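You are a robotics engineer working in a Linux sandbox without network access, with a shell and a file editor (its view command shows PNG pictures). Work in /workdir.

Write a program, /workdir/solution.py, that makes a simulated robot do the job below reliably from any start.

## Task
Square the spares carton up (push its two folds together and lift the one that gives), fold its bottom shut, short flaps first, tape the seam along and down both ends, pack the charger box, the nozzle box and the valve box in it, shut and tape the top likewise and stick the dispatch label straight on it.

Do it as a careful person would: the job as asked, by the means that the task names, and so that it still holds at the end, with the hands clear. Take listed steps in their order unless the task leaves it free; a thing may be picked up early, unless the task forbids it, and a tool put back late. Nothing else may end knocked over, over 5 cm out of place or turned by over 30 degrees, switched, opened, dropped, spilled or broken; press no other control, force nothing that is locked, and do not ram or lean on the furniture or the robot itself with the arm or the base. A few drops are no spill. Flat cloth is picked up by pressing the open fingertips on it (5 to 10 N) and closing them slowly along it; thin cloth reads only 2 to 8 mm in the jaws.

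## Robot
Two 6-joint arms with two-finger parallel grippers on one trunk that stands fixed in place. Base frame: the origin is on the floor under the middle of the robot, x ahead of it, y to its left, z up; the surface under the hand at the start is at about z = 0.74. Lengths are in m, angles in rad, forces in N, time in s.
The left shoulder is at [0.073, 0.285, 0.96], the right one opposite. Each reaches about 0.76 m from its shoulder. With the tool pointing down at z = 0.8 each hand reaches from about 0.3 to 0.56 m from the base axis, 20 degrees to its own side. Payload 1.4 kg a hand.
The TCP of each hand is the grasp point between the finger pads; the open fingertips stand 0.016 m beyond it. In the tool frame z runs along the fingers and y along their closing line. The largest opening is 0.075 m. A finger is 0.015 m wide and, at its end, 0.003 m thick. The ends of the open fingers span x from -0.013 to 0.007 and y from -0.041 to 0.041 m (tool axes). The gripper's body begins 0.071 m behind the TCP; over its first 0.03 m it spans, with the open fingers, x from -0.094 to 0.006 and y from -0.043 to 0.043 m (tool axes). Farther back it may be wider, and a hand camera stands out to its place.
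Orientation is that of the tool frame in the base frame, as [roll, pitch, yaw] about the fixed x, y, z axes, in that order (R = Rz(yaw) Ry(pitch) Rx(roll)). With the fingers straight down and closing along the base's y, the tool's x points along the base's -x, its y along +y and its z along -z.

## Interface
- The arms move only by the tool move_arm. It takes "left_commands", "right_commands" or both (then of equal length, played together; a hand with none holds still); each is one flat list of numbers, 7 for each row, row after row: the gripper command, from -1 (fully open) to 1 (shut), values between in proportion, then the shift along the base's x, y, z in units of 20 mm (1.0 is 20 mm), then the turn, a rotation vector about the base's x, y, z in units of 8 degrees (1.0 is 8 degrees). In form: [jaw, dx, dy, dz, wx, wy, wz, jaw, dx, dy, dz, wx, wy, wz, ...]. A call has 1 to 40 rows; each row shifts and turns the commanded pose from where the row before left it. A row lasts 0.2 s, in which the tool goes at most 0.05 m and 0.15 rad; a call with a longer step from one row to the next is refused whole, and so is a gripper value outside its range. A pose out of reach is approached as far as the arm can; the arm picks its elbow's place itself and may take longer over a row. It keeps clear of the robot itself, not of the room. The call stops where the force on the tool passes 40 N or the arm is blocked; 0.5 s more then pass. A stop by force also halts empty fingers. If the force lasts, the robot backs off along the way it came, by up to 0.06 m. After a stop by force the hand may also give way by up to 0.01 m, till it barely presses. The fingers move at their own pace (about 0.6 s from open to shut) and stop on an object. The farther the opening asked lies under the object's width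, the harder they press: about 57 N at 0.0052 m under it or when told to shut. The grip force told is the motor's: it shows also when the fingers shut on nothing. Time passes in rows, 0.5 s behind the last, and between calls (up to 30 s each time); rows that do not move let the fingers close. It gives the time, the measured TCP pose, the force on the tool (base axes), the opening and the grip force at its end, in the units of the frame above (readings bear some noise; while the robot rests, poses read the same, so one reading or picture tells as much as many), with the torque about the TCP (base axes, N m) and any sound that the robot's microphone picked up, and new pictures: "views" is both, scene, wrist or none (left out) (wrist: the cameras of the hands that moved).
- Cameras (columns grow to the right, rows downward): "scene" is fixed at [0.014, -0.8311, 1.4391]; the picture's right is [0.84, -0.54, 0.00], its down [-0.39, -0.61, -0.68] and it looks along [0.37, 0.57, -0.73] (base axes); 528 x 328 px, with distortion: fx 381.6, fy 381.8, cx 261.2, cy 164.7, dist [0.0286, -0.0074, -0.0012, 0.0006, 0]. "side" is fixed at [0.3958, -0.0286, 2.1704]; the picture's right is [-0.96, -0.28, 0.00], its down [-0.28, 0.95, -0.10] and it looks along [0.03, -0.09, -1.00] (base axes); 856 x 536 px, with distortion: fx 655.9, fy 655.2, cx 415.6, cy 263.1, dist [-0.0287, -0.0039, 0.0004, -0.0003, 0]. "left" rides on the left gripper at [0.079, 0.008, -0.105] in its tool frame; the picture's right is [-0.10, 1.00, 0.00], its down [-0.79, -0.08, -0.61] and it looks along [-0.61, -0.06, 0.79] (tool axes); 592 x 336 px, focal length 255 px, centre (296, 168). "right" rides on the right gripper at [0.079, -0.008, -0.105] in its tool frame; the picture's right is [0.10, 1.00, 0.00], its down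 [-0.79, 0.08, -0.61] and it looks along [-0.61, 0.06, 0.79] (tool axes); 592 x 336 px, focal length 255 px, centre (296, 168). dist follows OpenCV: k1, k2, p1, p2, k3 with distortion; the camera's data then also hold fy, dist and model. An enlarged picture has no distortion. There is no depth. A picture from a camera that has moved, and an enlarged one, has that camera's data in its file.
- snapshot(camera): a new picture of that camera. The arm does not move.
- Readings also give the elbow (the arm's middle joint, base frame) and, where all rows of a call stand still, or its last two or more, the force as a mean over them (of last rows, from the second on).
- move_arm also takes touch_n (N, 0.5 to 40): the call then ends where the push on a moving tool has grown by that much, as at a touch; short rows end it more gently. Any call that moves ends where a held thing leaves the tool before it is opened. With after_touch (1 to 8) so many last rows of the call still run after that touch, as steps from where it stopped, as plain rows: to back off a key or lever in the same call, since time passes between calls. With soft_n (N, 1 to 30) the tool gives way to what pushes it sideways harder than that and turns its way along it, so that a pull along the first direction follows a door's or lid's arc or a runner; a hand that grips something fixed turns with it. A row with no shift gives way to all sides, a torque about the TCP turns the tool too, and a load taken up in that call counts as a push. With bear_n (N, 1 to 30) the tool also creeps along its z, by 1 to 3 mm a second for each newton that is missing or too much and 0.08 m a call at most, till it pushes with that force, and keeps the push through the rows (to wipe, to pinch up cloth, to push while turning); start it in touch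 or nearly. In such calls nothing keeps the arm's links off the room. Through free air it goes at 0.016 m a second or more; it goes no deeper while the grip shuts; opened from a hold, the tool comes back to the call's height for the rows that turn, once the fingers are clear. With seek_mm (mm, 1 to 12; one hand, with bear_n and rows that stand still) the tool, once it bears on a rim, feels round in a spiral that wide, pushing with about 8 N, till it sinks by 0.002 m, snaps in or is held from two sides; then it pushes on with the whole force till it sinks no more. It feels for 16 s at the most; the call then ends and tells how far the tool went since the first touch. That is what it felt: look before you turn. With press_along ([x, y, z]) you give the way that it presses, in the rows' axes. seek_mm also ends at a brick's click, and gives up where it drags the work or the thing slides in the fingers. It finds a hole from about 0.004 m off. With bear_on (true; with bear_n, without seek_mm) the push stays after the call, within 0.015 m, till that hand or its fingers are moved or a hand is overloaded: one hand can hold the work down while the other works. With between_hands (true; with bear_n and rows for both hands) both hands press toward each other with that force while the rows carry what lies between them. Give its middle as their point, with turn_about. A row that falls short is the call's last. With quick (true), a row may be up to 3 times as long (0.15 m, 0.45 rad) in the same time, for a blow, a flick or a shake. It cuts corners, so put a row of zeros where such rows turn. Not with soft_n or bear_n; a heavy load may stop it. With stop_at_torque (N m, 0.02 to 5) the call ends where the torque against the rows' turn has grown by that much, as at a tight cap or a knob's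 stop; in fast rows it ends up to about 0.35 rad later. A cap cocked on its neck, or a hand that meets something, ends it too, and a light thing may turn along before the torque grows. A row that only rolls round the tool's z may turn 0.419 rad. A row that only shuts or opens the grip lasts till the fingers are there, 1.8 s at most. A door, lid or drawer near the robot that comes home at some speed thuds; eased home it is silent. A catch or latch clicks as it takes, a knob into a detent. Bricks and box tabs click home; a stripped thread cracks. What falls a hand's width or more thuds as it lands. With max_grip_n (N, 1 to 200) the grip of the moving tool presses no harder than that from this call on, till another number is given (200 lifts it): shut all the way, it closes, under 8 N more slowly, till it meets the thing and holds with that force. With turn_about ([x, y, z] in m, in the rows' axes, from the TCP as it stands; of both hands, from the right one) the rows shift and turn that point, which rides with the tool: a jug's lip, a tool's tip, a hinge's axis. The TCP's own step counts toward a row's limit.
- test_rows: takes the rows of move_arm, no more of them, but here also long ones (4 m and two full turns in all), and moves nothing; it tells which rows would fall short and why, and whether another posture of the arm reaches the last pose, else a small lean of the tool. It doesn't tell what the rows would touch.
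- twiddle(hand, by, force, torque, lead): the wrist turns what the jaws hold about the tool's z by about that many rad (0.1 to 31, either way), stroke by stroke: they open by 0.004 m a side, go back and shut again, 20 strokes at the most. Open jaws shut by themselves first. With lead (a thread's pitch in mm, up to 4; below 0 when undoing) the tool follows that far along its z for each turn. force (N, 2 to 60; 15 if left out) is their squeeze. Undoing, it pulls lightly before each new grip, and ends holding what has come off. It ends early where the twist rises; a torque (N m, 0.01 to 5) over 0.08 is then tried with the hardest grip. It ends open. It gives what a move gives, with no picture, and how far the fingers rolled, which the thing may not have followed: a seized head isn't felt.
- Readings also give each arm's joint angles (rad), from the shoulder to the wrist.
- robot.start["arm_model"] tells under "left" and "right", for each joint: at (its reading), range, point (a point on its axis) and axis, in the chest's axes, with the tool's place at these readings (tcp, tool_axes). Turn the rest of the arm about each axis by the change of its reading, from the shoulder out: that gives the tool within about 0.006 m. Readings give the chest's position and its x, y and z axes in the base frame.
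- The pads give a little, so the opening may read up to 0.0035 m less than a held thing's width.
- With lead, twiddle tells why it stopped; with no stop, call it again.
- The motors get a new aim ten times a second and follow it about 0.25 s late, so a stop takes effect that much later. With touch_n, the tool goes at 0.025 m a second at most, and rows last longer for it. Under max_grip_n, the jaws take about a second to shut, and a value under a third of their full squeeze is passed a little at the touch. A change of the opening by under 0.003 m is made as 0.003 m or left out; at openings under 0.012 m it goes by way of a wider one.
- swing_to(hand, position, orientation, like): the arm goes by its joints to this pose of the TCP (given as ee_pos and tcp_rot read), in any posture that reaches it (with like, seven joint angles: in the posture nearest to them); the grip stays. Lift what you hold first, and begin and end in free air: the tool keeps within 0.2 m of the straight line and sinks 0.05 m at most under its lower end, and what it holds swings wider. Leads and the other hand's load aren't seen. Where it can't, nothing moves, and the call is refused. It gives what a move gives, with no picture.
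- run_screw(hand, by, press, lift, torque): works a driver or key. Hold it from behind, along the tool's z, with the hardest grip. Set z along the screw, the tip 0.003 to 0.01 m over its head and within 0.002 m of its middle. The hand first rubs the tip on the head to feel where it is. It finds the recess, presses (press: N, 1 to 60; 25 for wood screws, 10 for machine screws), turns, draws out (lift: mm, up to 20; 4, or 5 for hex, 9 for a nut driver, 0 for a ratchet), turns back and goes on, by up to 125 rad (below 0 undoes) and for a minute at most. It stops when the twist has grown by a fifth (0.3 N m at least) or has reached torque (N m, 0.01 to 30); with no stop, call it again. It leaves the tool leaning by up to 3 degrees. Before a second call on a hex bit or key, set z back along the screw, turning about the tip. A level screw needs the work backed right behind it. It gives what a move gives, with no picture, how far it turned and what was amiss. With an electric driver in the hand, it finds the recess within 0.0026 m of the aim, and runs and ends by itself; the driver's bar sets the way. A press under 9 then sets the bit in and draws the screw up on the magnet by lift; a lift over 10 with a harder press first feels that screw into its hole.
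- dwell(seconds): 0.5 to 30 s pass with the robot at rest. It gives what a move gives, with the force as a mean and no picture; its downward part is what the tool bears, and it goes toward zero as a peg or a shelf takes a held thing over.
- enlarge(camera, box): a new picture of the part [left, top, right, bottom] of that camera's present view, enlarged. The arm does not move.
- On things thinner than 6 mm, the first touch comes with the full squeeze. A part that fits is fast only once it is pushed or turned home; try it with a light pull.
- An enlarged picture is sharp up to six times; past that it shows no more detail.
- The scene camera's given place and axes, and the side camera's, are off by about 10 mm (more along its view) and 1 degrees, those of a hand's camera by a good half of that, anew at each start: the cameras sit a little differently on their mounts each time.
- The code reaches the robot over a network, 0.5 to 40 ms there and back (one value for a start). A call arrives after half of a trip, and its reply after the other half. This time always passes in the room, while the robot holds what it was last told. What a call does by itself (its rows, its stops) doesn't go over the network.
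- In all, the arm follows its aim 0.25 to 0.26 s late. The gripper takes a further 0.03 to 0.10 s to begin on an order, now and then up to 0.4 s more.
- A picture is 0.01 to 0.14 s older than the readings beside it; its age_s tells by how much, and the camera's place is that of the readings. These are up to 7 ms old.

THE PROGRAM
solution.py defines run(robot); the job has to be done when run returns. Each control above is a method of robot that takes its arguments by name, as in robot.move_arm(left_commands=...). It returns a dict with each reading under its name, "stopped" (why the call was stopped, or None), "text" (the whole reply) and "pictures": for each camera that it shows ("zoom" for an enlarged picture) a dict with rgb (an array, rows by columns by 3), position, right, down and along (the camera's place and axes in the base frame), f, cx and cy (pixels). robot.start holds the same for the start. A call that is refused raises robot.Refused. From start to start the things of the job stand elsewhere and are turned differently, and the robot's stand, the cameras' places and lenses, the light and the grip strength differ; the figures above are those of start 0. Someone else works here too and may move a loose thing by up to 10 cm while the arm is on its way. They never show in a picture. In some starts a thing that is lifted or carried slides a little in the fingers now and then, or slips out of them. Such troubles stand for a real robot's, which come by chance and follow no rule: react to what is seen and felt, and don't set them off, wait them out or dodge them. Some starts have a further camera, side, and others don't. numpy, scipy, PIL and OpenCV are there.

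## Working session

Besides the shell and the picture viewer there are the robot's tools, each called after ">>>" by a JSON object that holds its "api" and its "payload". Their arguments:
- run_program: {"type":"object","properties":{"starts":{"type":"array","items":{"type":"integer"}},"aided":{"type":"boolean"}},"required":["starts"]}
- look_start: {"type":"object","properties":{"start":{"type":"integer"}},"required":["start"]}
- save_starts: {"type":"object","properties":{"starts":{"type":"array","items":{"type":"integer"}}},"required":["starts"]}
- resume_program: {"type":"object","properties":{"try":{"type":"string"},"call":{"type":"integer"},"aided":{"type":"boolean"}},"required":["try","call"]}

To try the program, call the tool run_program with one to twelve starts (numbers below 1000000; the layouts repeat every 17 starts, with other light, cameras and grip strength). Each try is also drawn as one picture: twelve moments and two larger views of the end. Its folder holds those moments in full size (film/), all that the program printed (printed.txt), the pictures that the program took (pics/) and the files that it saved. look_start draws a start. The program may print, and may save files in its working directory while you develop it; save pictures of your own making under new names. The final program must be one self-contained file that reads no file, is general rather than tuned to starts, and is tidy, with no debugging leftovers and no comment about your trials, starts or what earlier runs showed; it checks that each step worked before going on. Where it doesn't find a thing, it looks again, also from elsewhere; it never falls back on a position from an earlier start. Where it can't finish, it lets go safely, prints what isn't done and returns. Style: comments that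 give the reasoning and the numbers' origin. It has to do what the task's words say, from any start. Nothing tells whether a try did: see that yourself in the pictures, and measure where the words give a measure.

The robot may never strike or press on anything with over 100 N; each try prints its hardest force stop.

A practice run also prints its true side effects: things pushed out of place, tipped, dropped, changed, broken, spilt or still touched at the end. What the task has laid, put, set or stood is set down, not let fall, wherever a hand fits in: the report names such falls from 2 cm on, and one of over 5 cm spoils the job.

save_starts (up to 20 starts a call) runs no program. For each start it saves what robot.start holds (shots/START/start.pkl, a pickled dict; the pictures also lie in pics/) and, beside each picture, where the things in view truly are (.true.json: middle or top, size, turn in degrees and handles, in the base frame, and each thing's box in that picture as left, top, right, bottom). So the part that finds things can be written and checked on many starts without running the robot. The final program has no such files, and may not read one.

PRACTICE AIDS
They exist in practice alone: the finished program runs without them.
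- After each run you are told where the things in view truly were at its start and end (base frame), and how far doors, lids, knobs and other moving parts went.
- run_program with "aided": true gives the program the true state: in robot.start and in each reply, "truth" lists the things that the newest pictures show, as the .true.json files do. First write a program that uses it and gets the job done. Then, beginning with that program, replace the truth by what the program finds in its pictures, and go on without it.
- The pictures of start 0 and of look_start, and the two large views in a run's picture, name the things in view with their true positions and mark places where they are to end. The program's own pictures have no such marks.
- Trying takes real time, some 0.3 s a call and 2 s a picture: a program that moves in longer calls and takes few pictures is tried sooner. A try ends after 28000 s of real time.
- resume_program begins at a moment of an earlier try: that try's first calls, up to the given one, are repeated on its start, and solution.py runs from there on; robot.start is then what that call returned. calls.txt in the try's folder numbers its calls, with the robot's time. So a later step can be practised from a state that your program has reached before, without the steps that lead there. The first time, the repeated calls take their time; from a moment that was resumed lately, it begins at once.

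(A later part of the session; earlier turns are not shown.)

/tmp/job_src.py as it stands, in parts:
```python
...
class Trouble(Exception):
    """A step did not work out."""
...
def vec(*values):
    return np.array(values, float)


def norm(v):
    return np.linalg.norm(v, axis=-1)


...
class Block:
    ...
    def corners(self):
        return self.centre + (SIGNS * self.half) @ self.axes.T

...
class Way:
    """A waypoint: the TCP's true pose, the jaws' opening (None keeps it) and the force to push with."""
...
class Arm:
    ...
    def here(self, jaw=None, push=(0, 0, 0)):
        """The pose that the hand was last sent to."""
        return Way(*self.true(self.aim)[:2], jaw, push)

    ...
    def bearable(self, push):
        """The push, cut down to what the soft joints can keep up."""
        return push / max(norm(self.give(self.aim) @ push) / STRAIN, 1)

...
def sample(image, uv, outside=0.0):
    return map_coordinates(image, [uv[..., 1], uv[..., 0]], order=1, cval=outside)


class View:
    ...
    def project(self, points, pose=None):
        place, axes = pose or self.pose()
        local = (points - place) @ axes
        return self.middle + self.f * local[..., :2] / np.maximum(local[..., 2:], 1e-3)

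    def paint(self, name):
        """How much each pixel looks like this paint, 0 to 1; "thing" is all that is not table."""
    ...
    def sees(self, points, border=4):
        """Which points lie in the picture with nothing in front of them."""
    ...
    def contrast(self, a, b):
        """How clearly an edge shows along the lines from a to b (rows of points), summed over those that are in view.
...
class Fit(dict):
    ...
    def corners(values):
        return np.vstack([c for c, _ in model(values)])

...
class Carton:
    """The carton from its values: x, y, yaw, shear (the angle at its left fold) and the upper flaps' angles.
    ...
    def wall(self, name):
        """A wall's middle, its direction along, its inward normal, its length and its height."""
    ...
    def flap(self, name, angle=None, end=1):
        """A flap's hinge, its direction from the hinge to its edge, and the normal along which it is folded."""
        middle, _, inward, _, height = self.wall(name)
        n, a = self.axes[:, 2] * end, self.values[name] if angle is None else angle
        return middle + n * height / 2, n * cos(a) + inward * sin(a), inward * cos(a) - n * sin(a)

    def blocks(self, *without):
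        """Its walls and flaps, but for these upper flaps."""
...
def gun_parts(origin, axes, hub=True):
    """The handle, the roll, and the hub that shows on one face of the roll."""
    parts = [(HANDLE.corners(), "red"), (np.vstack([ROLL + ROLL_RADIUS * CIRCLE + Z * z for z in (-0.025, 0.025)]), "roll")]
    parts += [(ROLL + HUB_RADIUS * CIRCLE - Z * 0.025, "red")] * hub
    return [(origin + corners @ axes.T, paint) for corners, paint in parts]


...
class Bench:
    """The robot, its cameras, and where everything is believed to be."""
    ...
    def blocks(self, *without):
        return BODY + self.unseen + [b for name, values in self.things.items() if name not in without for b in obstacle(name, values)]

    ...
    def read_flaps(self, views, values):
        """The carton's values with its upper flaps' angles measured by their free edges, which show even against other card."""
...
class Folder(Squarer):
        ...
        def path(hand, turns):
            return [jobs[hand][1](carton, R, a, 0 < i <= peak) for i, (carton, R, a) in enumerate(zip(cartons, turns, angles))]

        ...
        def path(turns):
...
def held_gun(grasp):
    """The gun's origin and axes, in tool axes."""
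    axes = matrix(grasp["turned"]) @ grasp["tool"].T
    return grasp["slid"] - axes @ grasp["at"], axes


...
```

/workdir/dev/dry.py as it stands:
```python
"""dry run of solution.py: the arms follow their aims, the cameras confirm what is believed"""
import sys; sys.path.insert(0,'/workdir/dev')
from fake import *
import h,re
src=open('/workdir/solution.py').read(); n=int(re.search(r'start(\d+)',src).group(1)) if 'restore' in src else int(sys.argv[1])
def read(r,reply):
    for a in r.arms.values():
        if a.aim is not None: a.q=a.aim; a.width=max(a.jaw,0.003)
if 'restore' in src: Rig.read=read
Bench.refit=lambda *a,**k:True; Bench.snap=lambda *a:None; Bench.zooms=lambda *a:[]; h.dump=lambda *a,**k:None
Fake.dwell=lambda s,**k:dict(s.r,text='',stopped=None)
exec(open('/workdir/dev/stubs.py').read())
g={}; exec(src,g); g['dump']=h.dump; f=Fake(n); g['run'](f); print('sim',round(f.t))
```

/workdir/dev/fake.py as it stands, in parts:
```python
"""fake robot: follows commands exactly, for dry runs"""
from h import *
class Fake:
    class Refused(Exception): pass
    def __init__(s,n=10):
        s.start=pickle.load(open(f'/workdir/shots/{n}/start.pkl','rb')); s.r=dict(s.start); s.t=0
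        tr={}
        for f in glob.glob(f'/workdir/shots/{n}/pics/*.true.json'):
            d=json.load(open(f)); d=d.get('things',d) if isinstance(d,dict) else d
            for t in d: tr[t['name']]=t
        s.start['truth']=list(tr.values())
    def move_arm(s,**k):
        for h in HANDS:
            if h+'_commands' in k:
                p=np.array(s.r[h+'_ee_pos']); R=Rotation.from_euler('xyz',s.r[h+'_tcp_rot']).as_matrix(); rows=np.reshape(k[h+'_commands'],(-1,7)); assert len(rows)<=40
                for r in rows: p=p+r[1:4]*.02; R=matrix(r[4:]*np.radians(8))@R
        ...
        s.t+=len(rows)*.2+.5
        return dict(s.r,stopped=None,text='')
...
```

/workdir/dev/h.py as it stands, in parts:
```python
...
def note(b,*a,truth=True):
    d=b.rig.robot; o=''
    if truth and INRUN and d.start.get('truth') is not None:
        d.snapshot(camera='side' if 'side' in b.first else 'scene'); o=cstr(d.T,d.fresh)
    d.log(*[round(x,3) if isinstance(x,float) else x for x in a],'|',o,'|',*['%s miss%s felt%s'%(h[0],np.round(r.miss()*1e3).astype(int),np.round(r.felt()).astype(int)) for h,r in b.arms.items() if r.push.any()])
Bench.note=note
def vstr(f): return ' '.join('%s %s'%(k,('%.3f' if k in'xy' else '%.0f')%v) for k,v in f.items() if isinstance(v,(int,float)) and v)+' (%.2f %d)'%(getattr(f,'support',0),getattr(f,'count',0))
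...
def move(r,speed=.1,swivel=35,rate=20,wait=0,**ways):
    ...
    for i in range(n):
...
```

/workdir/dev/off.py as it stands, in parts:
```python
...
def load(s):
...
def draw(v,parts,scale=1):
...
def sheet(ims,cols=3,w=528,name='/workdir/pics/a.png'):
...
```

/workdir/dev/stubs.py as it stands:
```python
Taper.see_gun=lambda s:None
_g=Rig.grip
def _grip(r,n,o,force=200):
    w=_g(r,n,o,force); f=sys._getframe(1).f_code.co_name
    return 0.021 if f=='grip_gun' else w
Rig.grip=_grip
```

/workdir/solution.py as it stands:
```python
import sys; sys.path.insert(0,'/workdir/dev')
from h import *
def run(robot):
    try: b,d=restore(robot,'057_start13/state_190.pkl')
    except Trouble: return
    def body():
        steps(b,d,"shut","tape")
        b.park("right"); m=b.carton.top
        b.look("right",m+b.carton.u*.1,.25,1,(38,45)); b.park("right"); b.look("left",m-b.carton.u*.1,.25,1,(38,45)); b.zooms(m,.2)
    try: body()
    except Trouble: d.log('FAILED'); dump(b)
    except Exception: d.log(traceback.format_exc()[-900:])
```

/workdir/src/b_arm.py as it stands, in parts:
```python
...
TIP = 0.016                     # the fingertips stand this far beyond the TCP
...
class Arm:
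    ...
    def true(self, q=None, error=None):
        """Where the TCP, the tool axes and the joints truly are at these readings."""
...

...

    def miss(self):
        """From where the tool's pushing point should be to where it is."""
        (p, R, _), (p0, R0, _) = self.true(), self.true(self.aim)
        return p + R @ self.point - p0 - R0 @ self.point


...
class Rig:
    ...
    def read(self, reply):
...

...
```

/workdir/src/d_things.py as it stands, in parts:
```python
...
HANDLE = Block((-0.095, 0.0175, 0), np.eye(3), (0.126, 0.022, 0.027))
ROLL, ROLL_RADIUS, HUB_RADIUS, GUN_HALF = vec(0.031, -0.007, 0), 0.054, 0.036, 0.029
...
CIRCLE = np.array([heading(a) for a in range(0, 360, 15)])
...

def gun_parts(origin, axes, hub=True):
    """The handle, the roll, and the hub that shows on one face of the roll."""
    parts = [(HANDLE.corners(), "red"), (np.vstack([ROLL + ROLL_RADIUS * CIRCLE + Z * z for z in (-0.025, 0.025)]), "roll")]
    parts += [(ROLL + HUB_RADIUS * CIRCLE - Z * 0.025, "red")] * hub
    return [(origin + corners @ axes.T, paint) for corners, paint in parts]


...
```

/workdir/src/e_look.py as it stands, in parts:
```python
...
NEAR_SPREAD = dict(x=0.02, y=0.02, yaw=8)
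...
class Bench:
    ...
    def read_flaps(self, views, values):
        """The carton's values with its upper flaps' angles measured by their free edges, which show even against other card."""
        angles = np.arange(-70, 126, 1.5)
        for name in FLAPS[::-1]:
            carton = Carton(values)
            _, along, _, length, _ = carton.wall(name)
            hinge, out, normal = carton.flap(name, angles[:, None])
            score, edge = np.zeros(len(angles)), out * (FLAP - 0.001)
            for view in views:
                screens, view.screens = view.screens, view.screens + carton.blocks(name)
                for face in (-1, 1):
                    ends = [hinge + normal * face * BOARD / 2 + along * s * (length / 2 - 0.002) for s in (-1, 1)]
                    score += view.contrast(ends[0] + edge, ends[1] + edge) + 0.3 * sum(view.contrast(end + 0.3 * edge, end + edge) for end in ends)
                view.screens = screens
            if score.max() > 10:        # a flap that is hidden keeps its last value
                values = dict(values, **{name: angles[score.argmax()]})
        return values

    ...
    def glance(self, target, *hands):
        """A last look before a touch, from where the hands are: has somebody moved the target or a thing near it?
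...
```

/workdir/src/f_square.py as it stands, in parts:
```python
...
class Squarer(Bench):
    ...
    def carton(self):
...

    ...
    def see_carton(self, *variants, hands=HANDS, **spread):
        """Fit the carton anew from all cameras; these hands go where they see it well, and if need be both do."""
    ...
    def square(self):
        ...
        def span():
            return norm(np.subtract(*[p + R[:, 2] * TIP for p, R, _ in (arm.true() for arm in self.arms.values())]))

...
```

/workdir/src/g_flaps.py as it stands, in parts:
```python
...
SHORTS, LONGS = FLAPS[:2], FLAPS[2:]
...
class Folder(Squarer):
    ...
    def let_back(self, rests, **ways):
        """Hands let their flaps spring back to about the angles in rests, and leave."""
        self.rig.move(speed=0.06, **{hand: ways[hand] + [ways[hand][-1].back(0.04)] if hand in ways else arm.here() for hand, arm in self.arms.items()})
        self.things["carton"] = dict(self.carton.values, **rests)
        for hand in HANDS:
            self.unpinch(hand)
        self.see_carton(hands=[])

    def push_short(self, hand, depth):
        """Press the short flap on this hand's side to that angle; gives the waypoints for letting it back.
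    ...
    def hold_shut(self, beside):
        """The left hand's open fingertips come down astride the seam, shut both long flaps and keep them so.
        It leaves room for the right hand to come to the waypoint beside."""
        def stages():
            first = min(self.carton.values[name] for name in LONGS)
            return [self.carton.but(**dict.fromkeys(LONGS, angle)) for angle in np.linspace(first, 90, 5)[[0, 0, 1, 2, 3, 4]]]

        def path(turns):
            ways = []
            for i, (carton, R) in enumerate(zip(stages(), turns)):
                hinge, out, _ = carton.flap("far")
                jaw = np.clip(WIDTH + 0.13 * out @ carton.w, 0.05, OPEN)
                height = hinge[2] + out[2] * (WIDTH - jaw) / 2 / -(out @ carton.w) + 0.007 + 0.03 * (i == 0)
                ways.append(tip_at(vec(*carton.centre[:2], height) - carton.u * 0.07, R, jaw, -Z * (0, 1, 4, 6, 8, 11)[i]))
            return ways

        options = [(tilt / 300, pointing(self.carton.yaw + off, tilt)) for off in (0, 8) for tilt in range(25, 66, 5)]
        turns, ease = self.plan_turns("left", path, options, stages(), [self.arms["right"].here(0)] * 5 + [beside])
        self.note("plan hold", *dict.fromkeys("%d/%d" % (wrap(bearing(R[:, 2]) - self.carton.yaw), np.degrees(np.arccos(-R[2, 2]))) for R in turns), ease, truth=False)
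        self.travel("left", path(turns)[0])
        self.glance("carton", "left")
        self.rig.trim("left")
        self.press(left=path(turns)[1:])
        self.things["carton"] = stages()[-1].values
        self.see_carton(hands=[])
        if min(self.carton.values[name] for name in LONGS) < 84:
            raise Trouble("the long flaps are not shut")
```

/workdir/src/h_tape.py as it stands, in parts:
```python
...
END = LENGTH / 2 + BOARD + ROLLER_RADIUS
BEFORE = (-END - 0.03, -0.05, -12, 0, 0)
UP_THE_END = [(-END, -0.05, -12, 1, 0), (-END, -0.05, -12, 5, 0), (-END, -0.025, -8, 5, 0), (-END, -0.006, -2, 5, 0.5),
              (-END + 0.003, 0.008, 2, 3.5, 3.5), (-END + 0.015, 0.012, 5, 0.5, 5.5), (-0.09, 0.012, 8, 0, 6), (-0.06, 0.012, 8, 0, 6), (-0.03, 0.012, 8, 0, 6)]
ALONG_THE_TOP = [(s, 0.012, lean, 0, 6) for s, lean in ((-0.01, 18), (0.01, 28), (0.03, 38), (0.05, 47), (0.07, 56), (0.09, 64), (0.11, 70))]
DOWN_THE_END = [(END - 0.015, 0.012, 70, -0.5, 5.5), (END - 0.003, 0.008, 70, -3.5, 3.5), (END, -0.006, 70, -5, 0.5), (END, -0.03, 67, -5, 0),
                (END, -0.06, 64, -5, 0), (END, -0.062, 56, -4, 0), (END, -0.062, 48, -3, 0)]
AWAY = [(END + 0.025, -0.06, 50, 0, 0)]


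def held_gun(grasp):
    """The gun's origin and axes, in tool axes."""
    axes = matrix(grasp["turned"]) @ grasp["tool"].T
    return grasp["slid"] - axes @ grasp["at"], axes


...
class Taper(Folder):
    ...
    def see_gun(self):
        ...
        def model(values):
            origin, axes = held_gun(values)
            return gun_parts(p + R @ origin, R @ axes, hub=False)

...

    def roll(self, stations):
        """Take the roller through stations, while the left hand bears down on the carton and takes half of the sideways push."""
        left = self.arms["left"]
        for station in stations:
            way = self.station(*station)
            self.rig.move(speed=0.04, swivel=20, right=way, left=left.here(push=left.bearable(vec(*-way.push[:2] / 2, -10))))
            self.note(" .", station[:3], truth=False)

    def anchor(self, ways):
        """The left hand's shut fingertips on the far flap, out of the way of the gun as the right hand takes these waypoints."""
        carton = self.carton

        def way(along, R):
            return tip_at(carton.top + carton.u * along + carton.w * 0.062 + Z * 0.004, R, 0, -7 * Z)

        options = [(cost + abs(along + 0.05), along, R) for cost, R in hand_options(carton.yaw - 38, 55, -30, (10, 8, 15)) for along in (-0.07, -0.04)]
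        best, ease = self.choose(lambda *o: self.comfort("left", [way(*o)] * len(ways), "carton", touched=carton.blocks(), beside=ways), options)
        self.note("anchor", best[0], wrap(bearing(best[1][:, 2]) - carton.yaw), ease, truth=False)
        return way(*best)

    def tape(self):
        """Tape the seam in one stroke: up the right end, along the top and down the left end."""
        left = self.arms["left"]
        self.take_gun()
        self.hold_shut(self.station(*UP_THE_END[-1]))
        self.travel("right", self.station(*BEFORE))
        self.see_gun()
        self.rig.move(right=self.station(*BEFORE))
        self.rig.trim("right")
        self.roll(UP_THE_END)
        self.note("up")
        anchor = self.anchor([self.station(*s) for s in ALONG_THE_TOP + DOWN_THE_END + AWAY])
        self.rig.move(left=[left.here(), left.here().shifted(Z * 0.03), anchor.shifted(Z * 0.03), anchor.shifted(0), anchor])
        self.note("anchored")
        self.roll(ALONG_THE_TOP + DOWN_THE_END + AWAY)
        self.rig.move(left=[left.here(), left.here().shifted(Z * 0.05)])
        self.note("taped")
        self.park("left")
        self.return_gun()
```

>>> {"api": "resume_program", "payload": {"try": "057_start13", "call": 190, "aided": true}}

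```text
start 13: the program ran to its end; ended at 331 s after 105 calls; force stops 0; side effects: spares gun is still touched; picture: runs/062_start13/film.png
truly, at the start (base frame, m): spares carton middle [0.416, -0.183, 0.742], turned -78.0 degrees; charger box middle [0.542, 0.272, 0.76], turned 33.0 degrees; spares carton inside top [0.373, -0.193, 0.828], turned -78.0 degrees; nozzle box middle [0.34, 0.076, 0.756], turned -5.0 degrees; valve box middle [0.349, 0.194, 0.758], turned 171.0 degrees; dispatch label middle [0.598, 0.122, 0.815], turned -84.0 degrees; spares carton left bottom flap middle [0.321, -0.168, 0.749], turned to 0.0 degrees (shut 90.0, open 0.0); spares carton front bottom flap middle [0.325, -0.203, 0.742], turned to 0.0 degrees (shut 90.0, open 0.0); spares carton left wall middle [0.409, -0.149, 0.749], turned to 2.0 degrees (shut 90.0, open 0.0); spares carton left top flap middle [0.497, -0.13, 0.749], turned to 0.0 degrees (shut 90.0, open 0.0); spares carton back bottom flap middle [0.36, -0.369, 0.752], turned to 0.0 degrees (shut 90.0, open 0.0); spares carton front top flap middle [0.508, -0.164, 0.742], turned to 0.0 degrees (shut 90.0, open 0.0); spares carton back wall middle [0.452, -0.349, 0.752], turned to 178.0 degrees (shut 90.0, open 0.0); spares carton right bottom flap middle [0.371, -0.403, 0.745], turned to -0.0 degrees (shut 90.0, open 0.0); spares carton right wall middle [0.459, -0.384, 0.745], turned to 2.0 degrees (shut 90.0, open 0.0); spares carton back top flap middle [0.543, -0.33, 0.752], turned to 0.0 degrees (shut 90.0, open 0.0)
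truly, at the end (base frame, m): spares carton middle [0.31, -0.217, 0.876], turned -64.0 degrees; charger box middle [0.542, 0.272, 0.76], turned 33.0 degrees; spares carton inside top [0.388, -0.178, 0.921], turned -64.0 degrees; nozzle box middle [0.34, 0.076, 0.756], turned -5.0 degrees; valve box middle [0.349, 0.194, 0.758], turned 171.0 degrees; dispatch label middle [0.598, 0.122, 0.815], turned -84.0 degrees; red tape gun middle [0.264, -0.199, 1.11], turned 94.0 degrees; spares carton front bottom flap middle [0.341, -0.201, 0.953], turned to 52.7 degrees (shut 90.0, open 0.0); spares carton right bottom flap middle [0.424, -0.25, 0.924], turned to 88.6 degrees (shut 90.0, open 0.0); spares carton back bottom flap middle [0.437, -0.159, 0.953], turned to 52.9 degrees (shut 90.0, open 0.0); spares carton left bottom flap middle [0.353, -0.11, 0.923], turned to 90.4 degrees (shut 90.0, open 0.0); spares carton left wall middle [0.335, -0.071, 0.876], turned to 88.5 degrees (shut 90.0, open 0.0); spares carton right wall middle [0.442, -0.29, 0.876], turned to 88.5 degrees (shut 90.0, open 0.0); spares carton back wall middle [0.468, -0.144, 0.876], turned to 91.5 degrees (shut 90.0, open 0.0); spares carton front top flap middle [0.311, -0.216, 0.783], turned to 1.4 degrees (shut 90.0, open 0.0); spares carton left top flap middle [0.335, -0.072, 0.787], turned to 1.2 degrees (shut 90.0, open 0.0)
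truly, parts that move: spares carton left bottom flap turns from 90 (shut) to 0 (open) degrees: 0 at the start, 0 to 90.4 on the way, 90.4 at the end; spares carton front bottom flap turns from 90 (shut) to 0 (open) degrees: 0 at the start, -0.4 to 90.3 on the way, 52.7 at the end; spares carton left wall turns from 90 (shut) to 0 (open) degrees: 2 at the start, 2 to 89.2 on the way, 88.5 at the end; spares carton left top flap turns from 90 (shut) to 0 (open) degrees: 0 at the start, 0 to 1.2 on the way, 1.2 at the end; spares carton back bottom flap turns from 90 (shut) to 0 (open) degrees: 0 at the start, -9.6 to 90.3 on the way, 52.9 at the end; spares carton front top flap turns from 90 (shut) to 0 (open) degrees: 0 at the start, -0.4 to 6 on the way, 1.4 at the end; spares carton back wall turns from 90 (shut) to 0 (open) degrees: 178 at the start, 90.8 to 178 on the way, 91.5 at the end; spares carton right bottom flap turns from 90 (shut) to 0 (open) degrees: -0 at the start, -0 to 90.4 on the way, 88.6 at the end
```

```bash
cd /workdir; dev/M . 120 200 | tail -n +6
```

```text
. sh 88 b 90,87,5.4,-5.1 0.305,-0.219 yaw -66 | l [-1 -5 -9] [-3 1 2] r [-1 -1 -4] [0 0 2]
. sh 88 b 90,87,11,6.0 0.309,-0.218 yaw -65 | l [-2 -7 -9] [-4 2 2] r [-1 0 -3] [2 0 1]
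. sh 88 b 90,88,17,16 0.313,-0.217 yaw -64 | l [2 -5 -9] [-5 2 1] r [-2 0 -2] [2 1 -1]
. sh 89 b 90,87,31,22 0.310,-0.219 yaw -64 | l [8 -4 -7] [-7 2 0] r [1 2 -1] [2 0 -1]
. sh 89 b 90,87,45,31 0.306,-0.221 yaw -64 | l [6 -2 -4] [-6 1 -3] r [2 4 -1] [1 -1 -2]
. sh 89 b 90,88,57,53 t 1.2,-,5.5,-2.4 0.305,-0.221 yaw -64 | l [-2 -2 -10] [-4 1 -4] r [2 5 -1] [0 -1 -2]
. sh 89 b 90,90,70,86 0.306,-0.221 yaw -64 | l [-17 13 -24] [0 -2 -4] r [3 2 -1] [-1 -2 -3]
. sh 89 b 90,90,90,90 0.309,-0.219 yaw -64 | l [-13 17 -13] [3 -4 -8] r [-1 -2 -9] [-2 -2 -1]
[232 245s] see_carton carton 89 89 near 54 far 50 x 0.384 y -0.182 yaw -64 shear 89 (0.53 253) | sh 89 b 90,88,52,53 0.311,-0.218 yaw -64
[232 245s] DONE shut
[238 258s] refresh gun x 0.552 y -0.594 yaw -7 (0.79 170) | gun 0,-1,0(0.79 170)
[238 258s] shift gun [-0.08 0.04 50. ] 1.0 | |
[238 258s] shifting -0.08 [0.423 0. 0.906] 1.0 | |
[241 263s] glance gun x 0.556 y -0.595 yaw -7 (0.53 72) | gun 4,-2,-0(0.53 72)
[254 281s] refresh gun x 0.476 y -0.556 yaw 46 (0.64 146) | gun -1,4,1(0.64 146)
[257 288s] glance gun x 0.476 y -0.559 yaw 45 (0.88 103) | gun -2,1,0(0.88 103)
[262 295s] plan hold 0/35 0/29 0/25 0.906 | |
[266 300s] glance carton 89 89 near 53 far 52 x 0.384 y -0.182 yaw -64 shear 89 (0.81 298) | sh 89 b 90,88,52,53 0.311,-0.218 yaw -64
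. sh 89 b 90,88,54,53 0.311,-0.218 yaw -64 | l [0 4 1] [0 -1 -2]
. sh 89 b 90,88,64,60 0.310,-0.218 yaw -64 | l [-1 6 -4] [0 -1 -4]
. sh 89 b 90,89,75,72 0.311,-0.218 yaw -64 | l [-2 8 -6] [0 -1 -5]
. sh 89 b 90,89,83,82 0.311,-0.218 yaw -64 | l [-1 9 -6] [0 -1 -6]
. sh 89 b 90,90,90,90 0.310,-0.218 yaw -64 | l [-2 10 -5] [0 -1 -9]
[281 307s] see_carton carton NOT FOUND | sh 89 b 90,90,90,90 0.310,-0.218 yaw -64
[295 331s] see_carton carton 89 90 near 54 far 54 x 0.382 y -0.181 yaw -64 shear 89 (0.58 578) | sh 88 b 90,89,53,53 0.310,-0.217 yaw -64
[295 331s] trouble: the long flaps are not shut ['tape:1854', 'hold_shut:1693']
[295 331s] cpu 12
[295 331s] FAILED
```

```bash
cd /workdir; cat dev/off.py; ls runs/062_start13/*.pkl | tr '\n' ' '
```

```text
"""offline helpers on the saved views of run 039"""
from h import *
STARTS=(0,1,3,5,7,8,9,10,12,13,14,16)
def load(s):
    T,d=pickle.load(open(f'/workdir/runs/039_start{s}/data.pkl','rb'))
    arms={n:Arm(n) for n in HANDS}; err={n:a.error for n,a in arms.items()}; err.update(scene=np.zeros(6),side=np.zeros(6)); V=[]
    for x in d:
        T.update(x['T'])
        if x['tag']=='plain': continue
        for n in HANDS: arms[n].q=x['q'][n]
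        v=View(x['cam'],x['pic'],arms,err); v.tag=x['tag']; V.append(v)
    t=T['c left wall']; ax=-unit(vec(*t['axis'][:2],0)); u=np.cross(ax,Z); c=np.array(t['centre'])+u*.12
    return T,V,arms,err,(c[0],c[1],bearing(u))
def draw(v,parts,scale=1):
    im=cv2.resize(v.rgb[:,:,::-1],None,fx=scale,fy=scale,interpolation=cv2.INTER_CUBIC)
    if parts:
        w,o,p=v.outline(parts); uv=v.project(w@np.vstack([c for c,_ in parts])); o=unit((o@v.pose()[1])[:,:2]); off,f=v.edges(uv,o,p,np.full(len(uv),3.))
        for a,b,c in zip(uv,off,f): cv2.circle(im,tuple(np.round(((a+.5)*scale-.5)*4).astype(int)),4,(255,0,255) if not c else (0,255,255) if abs(b)<1.5 else (0,0,255),-1,cv2.LINE_AA,2)
    return im
def sheet(ims,cols=3,w=528,name='/workdir/pics/a.png'):
    ims=[cv2.resize(i,(w,int(w*.6)),interpolation=cv2.INTER_AREA) for i in ims]
    while len(ims)%cols: ims.append(ims[0]*0)
    cv2.imwrite(name,np.vstack([np.hstack(ims[i:i+cols]) for i in range(0,len(ims),cols)]))
runs/062_start13/fit_197c.pkl runs/062_start13/fit_232c.pkl runs/062_start13/fit_238g.pkl runs/062_start13/fit_241g.pkl runs/062_start13/fit_254g.pkl runs/062_start13/fit_257g.pkl runs/062_start13/fit_266c.pkl runs/062_start13/fit_281c.pkl runs/062_start13/fit_295c.pkl runs/062_start13/joints.pkl runs/062_start13/state_232.pkl runs/062_start13/state_295.pkl 
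```

```bash
cd /workdir; cat > dev/showfit.py <<'E'
import sys; sys.path.insert(0,'/workdir/dev')
from off import *
name,old,f,views,T=pickle.load(open('/workdir/runs/'+sys.argv[1]+'.pkl','rb'))
print(vstr(old)); print(vstr(f))
if name=='carton':
    g=fit(views,carton_model,old,NEAR_SPREAD); print('plain',vstr(g),g.seen)
    b=Bench.read_flaps(None,views,g); print('flaps',vstr(b))
sheet([draw(v,MODELS[name](f)) for v in views],2,560)
E
python dev/showfit.py 062_start13/fit_281c
```

```text
left end 89 right end 89 near 90 far 90 x 0.384 y -0.182 yaw -64 shear 89 (0.00 0)
left end 89 right end 89 near 90 far 90 x 0.384 y -0.182 yaw -64 shear 89 (0.00 0)
plain left end 89 right end 89 near 90 far 90 x 0.382 y -0.183 yaw -64 shear 89 (0.56 176) 313
flaps left end 89 right end 89 near 12 far -4 x 0.382 y -0.183 yaw -64 shear 89 (0.00 0)
```

View /workdir/pics/a.png

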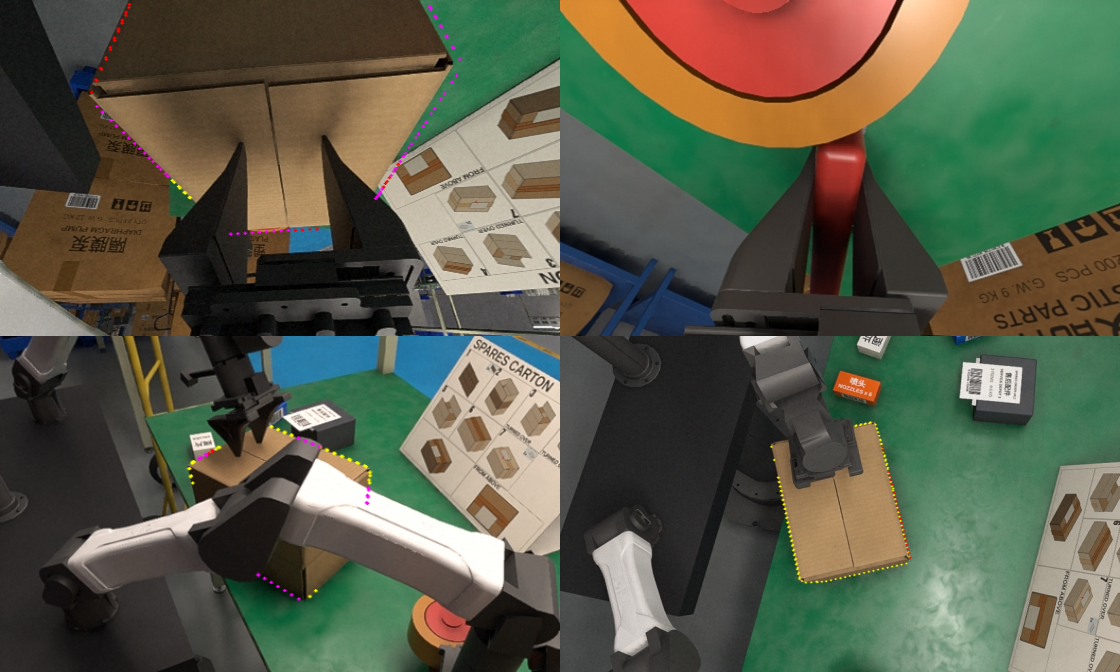

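```bash
cd /workdir; python - <<'E'
s=open('src/e_look.py').read()
s=s.replace('''                view.screens = screens
''','''                # Where a flap would show against the table or the room, the paint has to be card.
                face = hinge + (out * FLAP * 0.85)[:, None] + np.linspace(-0.45, 0.45, 16)[:, None] * along * length
                score -= (view.sees(face) * (1 - sample(view.paint("card"), view.project(face)))).sum(1)
                view.screens = screens
''')
s=s.replace('''            score, edge = np.zeros(len(angles)), out * (FLAP - 0.001)
''','''            score, edge = -np.abs(angles - values[name]) / 12, out * (FLAP - 0.001)
''')
s=s.replace("for face in (-1, 1):\n                    ends = [hinge + normal * face * BOARD","for side in (-1, 1):\n                    ends = [hinge + normal * side * BOARD")
open('src/e_look.py','w').write(s)
s=open('src/g_flaps.py').read()
s=s.replace('''        self.see_carton(hands=[])
        if min(self.carton.values[name] for name in LONGS) < 84:
''','''        self.glance("carton", "left")
        if self.arms["left"].tip()[2] > self.carton.top[2] + 0.012:
''')
open('src/g_flaps.py','w').write(s)
s=open('src/b_arm.py').read()
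s=s.replace('''    def miss(self):
        """From where the tool's pushing point should be to where it is."""
        (p, R, _), (p0, R0, _) = self.true(), self.true(self.aim)
        return p + R @ self.point - p0 - R0 @ self.point
''','''    def tip(self, q=None):
        """Where the tool's pushing point is."""
        p, R, _ = self.true(q)
        return p + R @ self.point

    def miss(self):
        return self.tip() - self.tip(self.aim)
''')
open('src/b_arm.py','w').write(s)
s=open('src/f_square.py').read()
s=s.replace('''norm(np.subtract(*[p + R[:, 2] * TIP for p, R, _ in (arm.true() for arm in self.arms.values())]))''','''norm(left.tip() - self.arms["right"].tip())''')
open('src/f_square.py','w').write(s)
E
cat > dev/flaptest.py <<'E'
import sys; sys.path.insert(0,'/workdir/dev')
from off import *
for fn in sorted(sum([glob.glob(f'/workdir/runs/{r}_*/fit_*c.pkl') for r in sys.argv[1:]],[])):
    name,old,f,views,T=pickle.load(open(fn,'rb'))
    if old['rests']=='lying': continue
    g=fit(views,carton_model,old,NEAR_SPREAD); b=Bench.read_flaps(None,views,g)
    e='bottom' if old['rests']=='flaps' else 'top'
    print(fn[14:],len(views),[round(b[k]) for k in FLAPS],[round(T[f'c {k} {e} flap']['now']) for k in ('left','right','front','back')])
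E
python dev/flaptest.py 057 058 061 062
```

```text
057_start13/fit_153c.pkl 4 [88, 80, 0, -10] [90, 81, 1, -10]
057_start13/fit_190c.pkl 4 [89, 88, -1, -12] [90, 87, 0, -10]
057_start13/fit_197c.pkl 4 [89, 82, -1, -12] [90, 87, 0, -12]
058_start13/fit_197c.pkl 4 [89, 88, -1, -12] [90, 87, 0, -10]
061_start13/fit_197c.pkl 4 [89, 88, -1, -12] [90, 87, 0, -10]
061_start13/fit_232c.pkl 4 [89, 88, 0, 90] [90, 90, 0, 90]
061_start13/fit_261c.pkl 4 [89, 88, 50, 50] [93, 89, 1, 53]
062_start13/fit_197c.pkl 4 [89, 88, -1, -12] [90, 87, 0, -10]
062_start13/fit_232c.pkl 4 [89, 88, 53, 54] [90, 88, 52, 53]
062_start13/fit_266c.pkl 3 [89, 89, 53, 52] [90, 88, 52, 53]
062_start13/fit_281c.pkl 4 [89, 89, 90, 90] [90, 90, 90, 90]
062_start13/fit_295c.pkl 8 [89, 89, 54, 54] [90, 89, 53, 53]
```

```bash
cd /workdir; cat > /tmp/g.py <<'E'
import sys; sys.path.insert(0,'/workdir/dev')
from off import *
name,old,f,views,T=pickle.load(open('runs/061_start13/fit_261c.pkl','rb'))
g=fit(views,carton_model,old,NEAR_SPREAD); print(vstr(g),vstr(f))
sheet([draw(v,MODELS[name](f)) for v in views],2,480)
for vals in (g,f):
  carton=Carton(vals); name='near'; angles=vec(-20,-9,-6,-3,0,3,6,20,50)
  _, along, _, length, _ = carton.wall(name)
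  hinge, out, normal = carton.flap(name, angles[:, None]); edge=out*(FLAP-.001)
  for view in views:
    sc=view.screens; view.screens=sc+carton.blocks(name); s=0
    for side in (-1, 1):
        ends = [hinge + normal * side * BOARD / 2 + along * s_ * (length / 2 - 0.002) for s_ in (-1, 1)]
        s += view.contrast(ends[0] + edge, ends[1] + edge) + 0.3 * sum(view.contrast(end + 0.3 * edge, end + edge) for end in ends)
    face = hinge + (out * FLAP * 0.85)[:, None] + np.linspace(-0.45, 0.45, 16)[:, None] * along * length
    print(view.camera,s.round(),(view.sees(face) * (1 - sample(view.paint("card"), view.project(face)))).sum(1).round()); view.screens=sc
E
python /tmp/g.py
```

```text
left end 89 right end 88 near 50 far 50 x 0.406 y -0.159 yaw -59 shear 90 (0.26 125) left end 90 right end 89 near 0 far 52 x 0.414 y -0.152 yaw -55 shear 88 (0.65 278)
left [ -0.  -4.  -5.  -4.  -4.  -2.  -1. -11.  -6.] [0. 0. 0. 0. 0. 0. 0. 0. 0.]
right [ -5.   1.   9.  14.  16.   9.   4.  -1. -16.] [0. 1. 0. 0. 0. 0. 0. 0. 0.]
scene [-10.  -4.  -2.  -2.  -1.   2.   5.   6.  -0.] [2. 1. 1. 0. 0. 0. 1. 0. 0.]
side [-4. -4. -5. -4. -1.  6.  8.  3. -9.] [12. 16. 16. 16. 14. 10.  8.  0.  5.]
left [-1. -3. -5. -4. -7.  0.  2. -8. -1.] [0. 0. 0. 0. 0. 0. 0. 0. 2.]
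right [ -8.  17.  15.  11.   2.   1.  -1.  -2. -15.] [1. 0. 0. 0. 0. 0. 0. 0. 0.]
scene [-5.  4. 10. 11. 13. 12.  5. -2. -2.] [2. 1. 1. 0. 1. 1. 0. 4. 6.]
side [-6. -5. -3.  7. 19.  9.  7. -4. -9.] [16. 16. 16. 15.  0.  0.  0.  0.  4.]
```

```bash
cd /workdir; dev/R 062_start13/state_232 'steps(b,d,"tape")
b.park("right"); m=b.carton.top
b.look("right",m+b.carton.u*.1,.25,1,(38,45)); b.park("right"); b.look("left",m-b.carton.u*.1,.25,1,(38,45)); b.zooms(m,.2)'
python dev/dry.py | grep -i "troub\|error\|DONE" | cut -c1-150
```

```text
[297 0s] DONE tape
```

>>> {"api": "resume_program", "payload": {"try": "062_start13", "call": 232, "aided": true}}

```text
start 13: the program ran to its end; ended at 400 s after 102 calls; force stops 0; side effects: spares carton is still touched; picture: runs/063_start13/film.png
truly, at the start (base frame, m): spares carton middle [0.416, -0.183, 0.742], turned -78.0 degrees; charger box middle [0.542, 0.272, 0.76], turned 33.0 degrees; spares carton inside top [0.373, -0.193, 0.828], turned -78.0 degrees; nozzle box middle [0.34, 0.076, 0.756], turned -5.0 degrees; valve box middle [0.349, 0.194, 0.758], turned 171.0 degrees; dispatch label middle [0.598, 0.122, 0.815], turned -84.0 degrees; spares carton left bottom flap middle [0.321, -0.168, 0.749], turned to 0.0 degrees (shut 90.0, open 0.0); spares carton front bottom flap middle [0.325, -0.203, 0.742], turned to 0.0 degrees (shut 90.0, open 0.0); spares carton left wall middle [0.409, -0.149, 0.749], turned to 2.0 degrees (shut 90.0, open 0.0); spares carton left top flap middle [0.497, -0.13, 0.749], turned to 0.0 degrees (shut 90.0, open 0.0); spares carton back bottom flap middle [0.36, -0.369, 0.752], turned to 0.0 degrees (shut 90.0, open 0.0); spares carton front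 top flap middle [0.508, -0.164, 0.742], turned to 0.0 degrees (shut 90.0, open 0.0); spares carton back wall middle [0.452, -0.349, 0.752], turned to 178.0 degrees (shut 90.0, open 0.0); spares carton right bottom flap middle [0.371, -0.403, 0.745], turned to -0.0 degrees (shut 90.0, open 0.0); spares carton right wall middle [0.459, -0.384, 0.745], turned to 2.0 degrees (shut 90.0, open 0.0); spares carton back top flap middle [0.543, -0.33, 0.752], turned to 0.0 degrees (shut 90.0, open 0.0)
truly, at the end (base frame, m): spares carton middle [0.17, -0.028, 0.859], turned -94.0 degrees; charger box middle [0.542, 0.272, 0.76], turned 33.0 degrees; spares carton inside top [0.247, -0.034, 0.918], turned -94.0 degrees; nozzle box middle [0.34, 0.101, 0.756], turned -6.0 degrees; valve box middle [0.349, 0.194, 0.758], turned 171.0 degrees; dispatch label middle [0.598, 0.122, 0.815], turned -84.0 degrees; spares carton back bottom flap middle [0.293, -0.044, 0.958], turned to 52.8 degrees (shut 90.0, open 0.0); spares carton left bottom flap middle [0.251, 0.041, 0.92], turned to 89.8 degrees (shut 90.0, open 0.0); spares carton front bottom flap middle [0.191, -0.031, 0.94], turned to 53.1 degrees (shut 90.0, open 0.0); spares carton left wall middle [0.263, 0.084, 0.875], turned to 87.7 degrees (shut 90.0, open 0.0); spares carton back wall middle [0.34, -0.047, 0.888], turned to 92.3 degrees (shut 90.0, open 0.0); spares carton right bottom flap middle [0.243, -0.116, 0.92], turned to 88.9 degrees (shut 90.0, open 0.0); spares carton right wall middle [0.247, -0.159, 0.872], turned to 87.7 degrees (shut 90.0, open 0.0); spares carton left top flap middle [0.278, 0.083, 0.786], turned to 0.9 degrees (shut 90.0, open 0.0); spares carton back top flap middle [0.355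, -0.047, 0.795], turned to 1.4 degrees (shut 90.0, open 0.0); spares carton front top flap middle [0.186, -0.028, 0.767], turned to 1.1 degrees (shut 90.0, open 0.0)
truly, parts that move: spares carton left bottom flap turns from 90 (shut) to 0 (open) degrees: 0 at the start, 0 to 90.5 on the way, 89.8 at the end; spares carton front bottom flap turns from 90 (shut) to 0 (open) degrees: 0 at the start, -0.4 to 90.3 on the way, 53.1 at the end; spares carton left wall turns from 90 (shut) to 0 (open) degrees: 2 at the start, 2 to 92.1 on the way, 87.7 at the end; spares carton left top flap turns from 90 (shut) to 0 (open) degrees: 0 at the start, 0 to 1.2 on the way, 0.9 at the end; spares carton back bottom flap turns from 90 (shut) to 0 (open) degrees: 0 at the start, -9.6 to 90.3 on the way, 52.8 at the end; spares carton front top flap turns from 90 (shut) to 0 (open) degrees: 0 at the start, -0.4 to 6 on the way, 1.1 at the end; spares carton back wall turns from 90 (shut) to 0 (open) degrees: 178 at the start, 87.9 to 178 on the way, 92.3 at the end; spares carton right bottom flap turns from 90 (shut) to 0 (open) degrees: -0 at the start, -0 to 90.4 on the way, 88.9 at the end
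```

```bash
cd /workdir; dev/M . 120 200 | tail -n +13
```

```text
. sh 89 b 90,89,82,81 0.311,-0.218 yaw -64 | l [-1 9 -5] [0 -1 -6]
. sh 89 b 90,90,90,90 0.311,-0.218 yaw -64 | l [-1 10 -4] [0 -1 -9]
[280 305s] glance carton 89 89 near 92 far 90 x 0.383 y -0.183 yaw -64 shear 88 (0.63 202) | sh 89 b 90,90,90,90 0.311,-0.218 yaw -64
[284 313s] held gun slid [3. -2. -3.] turned [1. 1. -1.] (0.41 74) | vs truth [-8. -1. -7.]
[287 316s] . (-0.1355, -0.05, -12) | | l [-1 10 -4] [0 -1 -10] r [3 2 0] [-1 0 -2]
[288 318s] ['heard: rip']
[288 318s] . (-0.1355, -0.05, -12) | | l [-1 10 -4] [1 -3 -10] r [1 5 -1] [-3 3 -1]
[289 319s] ['heard: rip']
[289 319s] . (-0.1355, -0.025, -8) | | l [-1 10 -4] [1 -3 -10] r [-1 5 -5] [-4 3 0]
[290 320s] ['heard: rip']
[290 320s] . (-0.1355, -0.006, -2) | | l [-1 10 -4] [1 -3 -10] r [-3 4 -7] [-3 4 -1]
[291 321s] . (-0.1325, 0.008, 2) | | l [-1 10 -4] [1 -2 -10] r [-5 -1 -19] [-3 3 -1]
[292 323s] . (-0.12050000000000001, 0.012, 5) | | l [-1 10 -4] [0 -1 -10] r [-2 -14 -24] [-4 1 0]
[293 324s] . (-0.09, 0.012, 8) | | l [-3 12 -4] [0 -1 -10] r [8 -39 -21] [-5 3 1]
[294 326s] . (-0.06, 0.012, 8) | | l [-6 18 -3] [1 -2 -11] r [17 -58 -13] [-4 6 -1]
[295 327s] . (-0.03, 0.012, 8) | | l [-12 28 -2] [2 -4 -13] r [26 -70 -6] [-6 7 -1]
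[296 327s] up | sh 89 b 90,90,90,90 wall(0.302,-0.204,0.889) yaw -64 | l [-12 28 -2] [2 -4 -13] r [26 -70 -6] [-6 7 -1]
[296 327s] anchor -0.07 -28.0 1.0 | | l [-12 28 -2] [2 -4 -13] r [26 -70 -6] [-6 7 -1]
[297 331s] ['heard: rip']
[298 331s] anchored | sh 90 b 90,88,53,53 0.250,-0.120 yaw -74 tilt 89 | l [7 11 -23] [-1 -1 -5] r [-23 -14 -40] [-2 1 0]
[299 333s] . (-0.01, 0.012, 18) | | l [-8 26 -53] [-1 -1 -3] r [-27 -16 -44] [-4 0 2]
[300 335s] . (0.01, 0.012, 28) | | l [-12 30 -57] [0 -2 -3] r [-22 -37 -39] [-3 2 0]
[301 337s] . (0.03, 0.012, 38) | | l [-14 32 -59] [0 -2 -3] r [-12 -38 -26] [-2 3 -1]
[302 339s] . (0.05, 0.012, 47) | | l [-14 32 -59] [0 -2 -2] r [-11 -50 -17] [-2 4 -2]
[303 340s] . (0.07, 0.012, 56) | | l [-15 34 -60] [0 -3 -3] r [-13 -63 -12] [-1 6 -2]
[304 342s] . (0.09, 0.012, 64) | | l [-16 39 -62] [0 -4 -3] r [-18 -75 -6] [-1 9 -1]
[305 344s] ['heard: snap']
[305 344s] . (0.11, 0.012, 70) | | l [-16 41 -63] [0 -5 -3] r [-2 -10 -4] [0 1 -5]
[306 345s] . (0.12050000000000001, 0.012, 70) | | l [-16 41 -63] [0 -5 -3] r [1 -9 -3] [-1 1 -5]
[307 346s] . (0.1325, 0.008, 70) | | l [-17 41 -62] [0 -4 -3] r [1 -23 3] [-1 0 -2]
[308 346s] . (0.1355, -0.006, 70) | | l [-17 39 -63] [-1 -2 -2] r [0 -38 18] [-1 0 -1]
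[309 348s] . (0.1355, -0.03, 67) | | l [-17 38 -63] [-1 -2 -2] r [5 -46 40] [-1 0 -5]
[310 349s] . (0.1355, -0.06, 64) | | l [-18 38 -63] [-1 -2 -2] r [10 -50 63] [-2 0 -8]
[311 350s] . (0.1355, -0.062, 56) | | l [-17 38 -63] [0 -2 -2] r [15 -53 55] [-2 0 -9]
[312 351s] . (0.1355, -0.062, 48) | | l [-17 38 -63] [0 -3 -2] r [16 -51 52] [1 0 -12]
[313 353s] . (0.1605, -0.06, 50) | | l [-17 38 -63] [0 -4 -3]
[315 354s] taped | sh 89 b 90,88,53,48 wall(0.175,-0.031,0.869) yaw -97 tilt 87 |
[320 370s] held gun slid [8. -0. 1.] turned [1. -6. -1.] (0.70 61) | vs truth [-2. 5. 3.]
[326 378s] DONE tape
[326 378s] cpu 6
```

```bash
cd /workdir; cat > dev/showgun.py <<'E'
import sys; sys.path.insert(0,'/workdir/dev')
from off import *
ims=[]
for a in sys.argv[1:]:
    f,views,T=pickle.load(open('/workdir/runs/'+a+'.pkl','rb')); v=views[0]; p,R,_=v.arms['right'].true(v.postures['right'][0]); o,ax=held_gun(f)
    ims+=[draw(v,gun_parts(p+R@o,R@ax,hub=False)) for v in views]
sheet(ims,3,480)
E
python dev/showgun.py 063_start13/gun_284 063_start13/gun_320
```

```text
(no output)
```

View /workdir/pics/a.png

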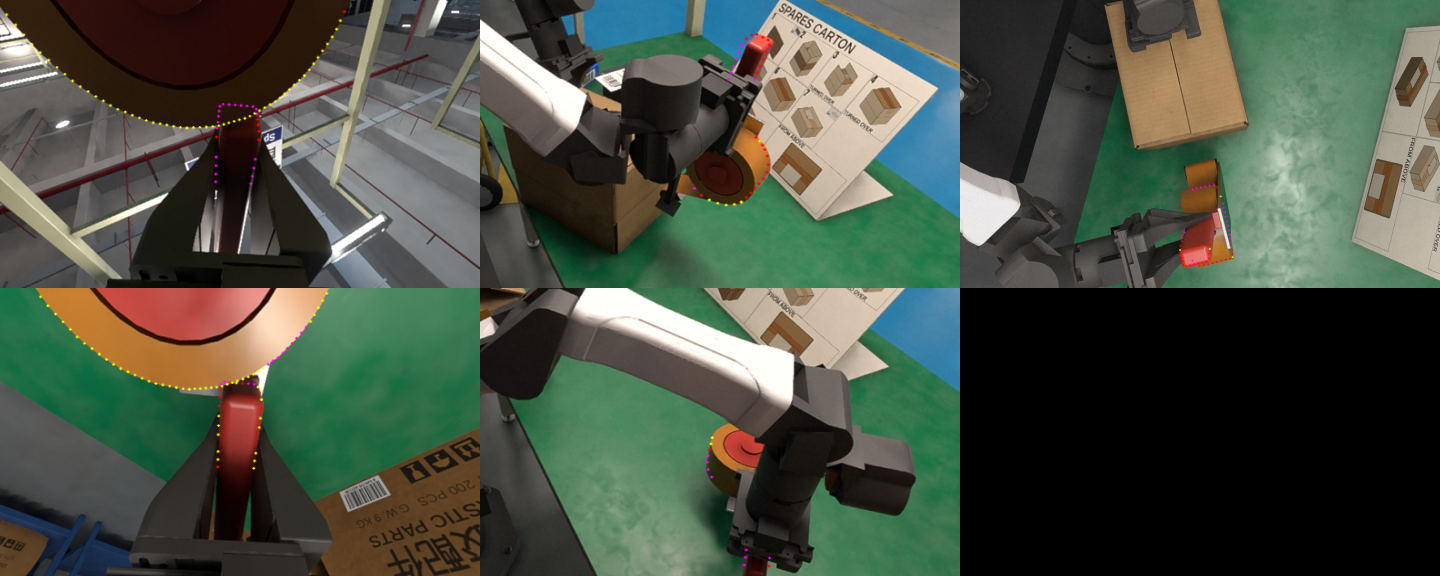

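```bash
cd /workdir; python - <<'E'
s=open('src/h_tape.py').read()
i=s.index('BEFORE = '); j=s.index('\n\n\ndef held_gun')
s=s[:i]+'''BEFORE = (-END - 0.03, -0.05, -12, 0, 0)
UP_THE_END = [(-END, -0.05, -12, 1, 0), (-END, -0.05, -12, 5.5, 0), (-END, -0.03, -9, 5.5, 0), (-END, -0.015, -5, 5, 0), (-END, -0.005, -2, 5, 0),
              (-END, -0.005, -2, 0.5, 0), (-END, 0.02, 2, 0, 0), (-0.116, 0.02, 5, 0, 0), (-0.116, 0.012, 5, 0, 1),
              *[(s, 0.012, 8, 0, 5.5) for s in (-0.116, -0.09, -0.06, -0.03)]]
DOWN_THE_END = [*[(s, 0.012, lean, 0, 5.5) for s, lean in ((-0.01, 18), (0.01, 28), (0.03, 38), (0.05, 47), (0.07, 56), (0.095, 64), (0.115, 70))],
                (0.115, 0.012, 70, 0, 0.5), (END + 0.006, 0.016, 70, 0, 0), (END + 0.006, -0.008, 70, 0, 0), (END, -0.008, 70, -1, 0), (END, -0.008, 70, -5, 0),
                (END, -0.03, 67, -5, 0), (END, -0.06, 64, -5, 0), (END, -0.062, 56, -4, 0), (END, -0.062, 48, -3, 0), (END + 0.025, -0.06, 50, 0, 0)]'''+s[j:]
s=s.replace("ALONG_THE_TOP + DOWN_THE_END + AWAY","DOWN_THE_END")
i=s.index('    def roll('); j=s.index('    def anchor(')
s=s[:i]+'''    def roll(self, stations):
        """Take the roller through stations, while the left hand bears down on the carton and takes half of the sideways push.
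        Friction and the tape's pull hold the roller back, so its aim is moved on by as much as it stays behind."""
        (left, right), shift = self.arms.values(), np.zeros(3)
        for station in stations:
            way = self.station(*station)
            free = np.array([d for d, force in zip((self.carton.u, Z), station[3:]) if not force])
            shift = shift @ free.T @ free
            for _ in range(4):
                self.rig.move(speed=0.04, swivel=20, right=Way(way.p + shift, way.R, 0, way.push), left=left.here(push=left.bearable(vec(*-way.push[:2] / 2, -10))))
                miss = right.miss() + shift
                if norm(free @ miss) < 0.004:
                    break
                shift = np.clip(shift - 0.7 * miss @ free.T @ free, -0.025, 0.025)
            self.note(" .", np.array(station), np.round(vec(-self.carton.u @ miss, self.carton.w @ miss, miss[2]) * 1e3), _, truth=False)
            if norm(miss) > 0.025 or norm(left.miss()) > 0.03:
                raise Trouble("the roller is off its way")

'''+s[j:]
s=s.replace("R @ axes, hub=False)","R @ axes)")
open('src/h_tape.py','w').write(s)
s=open('src/d_things.py').read()
s=s.replace('''def gun_parts(origin, axes, hub=True):''','''def gun_parts(origin, axes):''').replace('''    parts = [(HANDLE.corners(), "red"), (np.vstack([ROLL + ROLL_RADIUS * CIRCLE + Z * z for z in (-0.025, 0.025)]), "roll")]
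    parts += [(ROLL + HUB_RADIUS * CIRCLE - Z * 0.025, "red")] * hub
''','''    parts = [(HANDLE.corners(), "red"), (np.vstack([ROLL + ROLL_RADIUS * CIRCLE + Z * z for z in (-0.025, 0.025)]), "roll"),
             (ROLL + HUB_RADIUS * CIRCLE - Z * 0.025, "red")]
''')
open('src/d_things.py','w').write(s)
E
sed -i 's/,hub=False//' dev/showgun.py
sed -i "s/    d.log(\*\[round(x,3) if isinstance(x,float) else x for x in a\],'|',o,'|',\*\['%s miss%s felt%s'%(h\[0\],np.round(r.miss()\*1e3).astype(int),np.round(r.felt()).astype(int)) for h,r in b.arms.items() if r.push.any()\])/    d.log(*[round(x,3) if isinstance(x,float) else x for x in a],'|',o,'|',*['%s miss%s felt%s'%(h[0],np.round(r.miss()*1e3).astype(int),np.round(r.felt()).astype(int)) for h,r in b.arms.items() if r.push.any()])/" dev/h.py
python dev/dry.py | grep -i "troub\|error\|DONE" | cut -c1-150
```

```text
[303 0s] DONE tape
```

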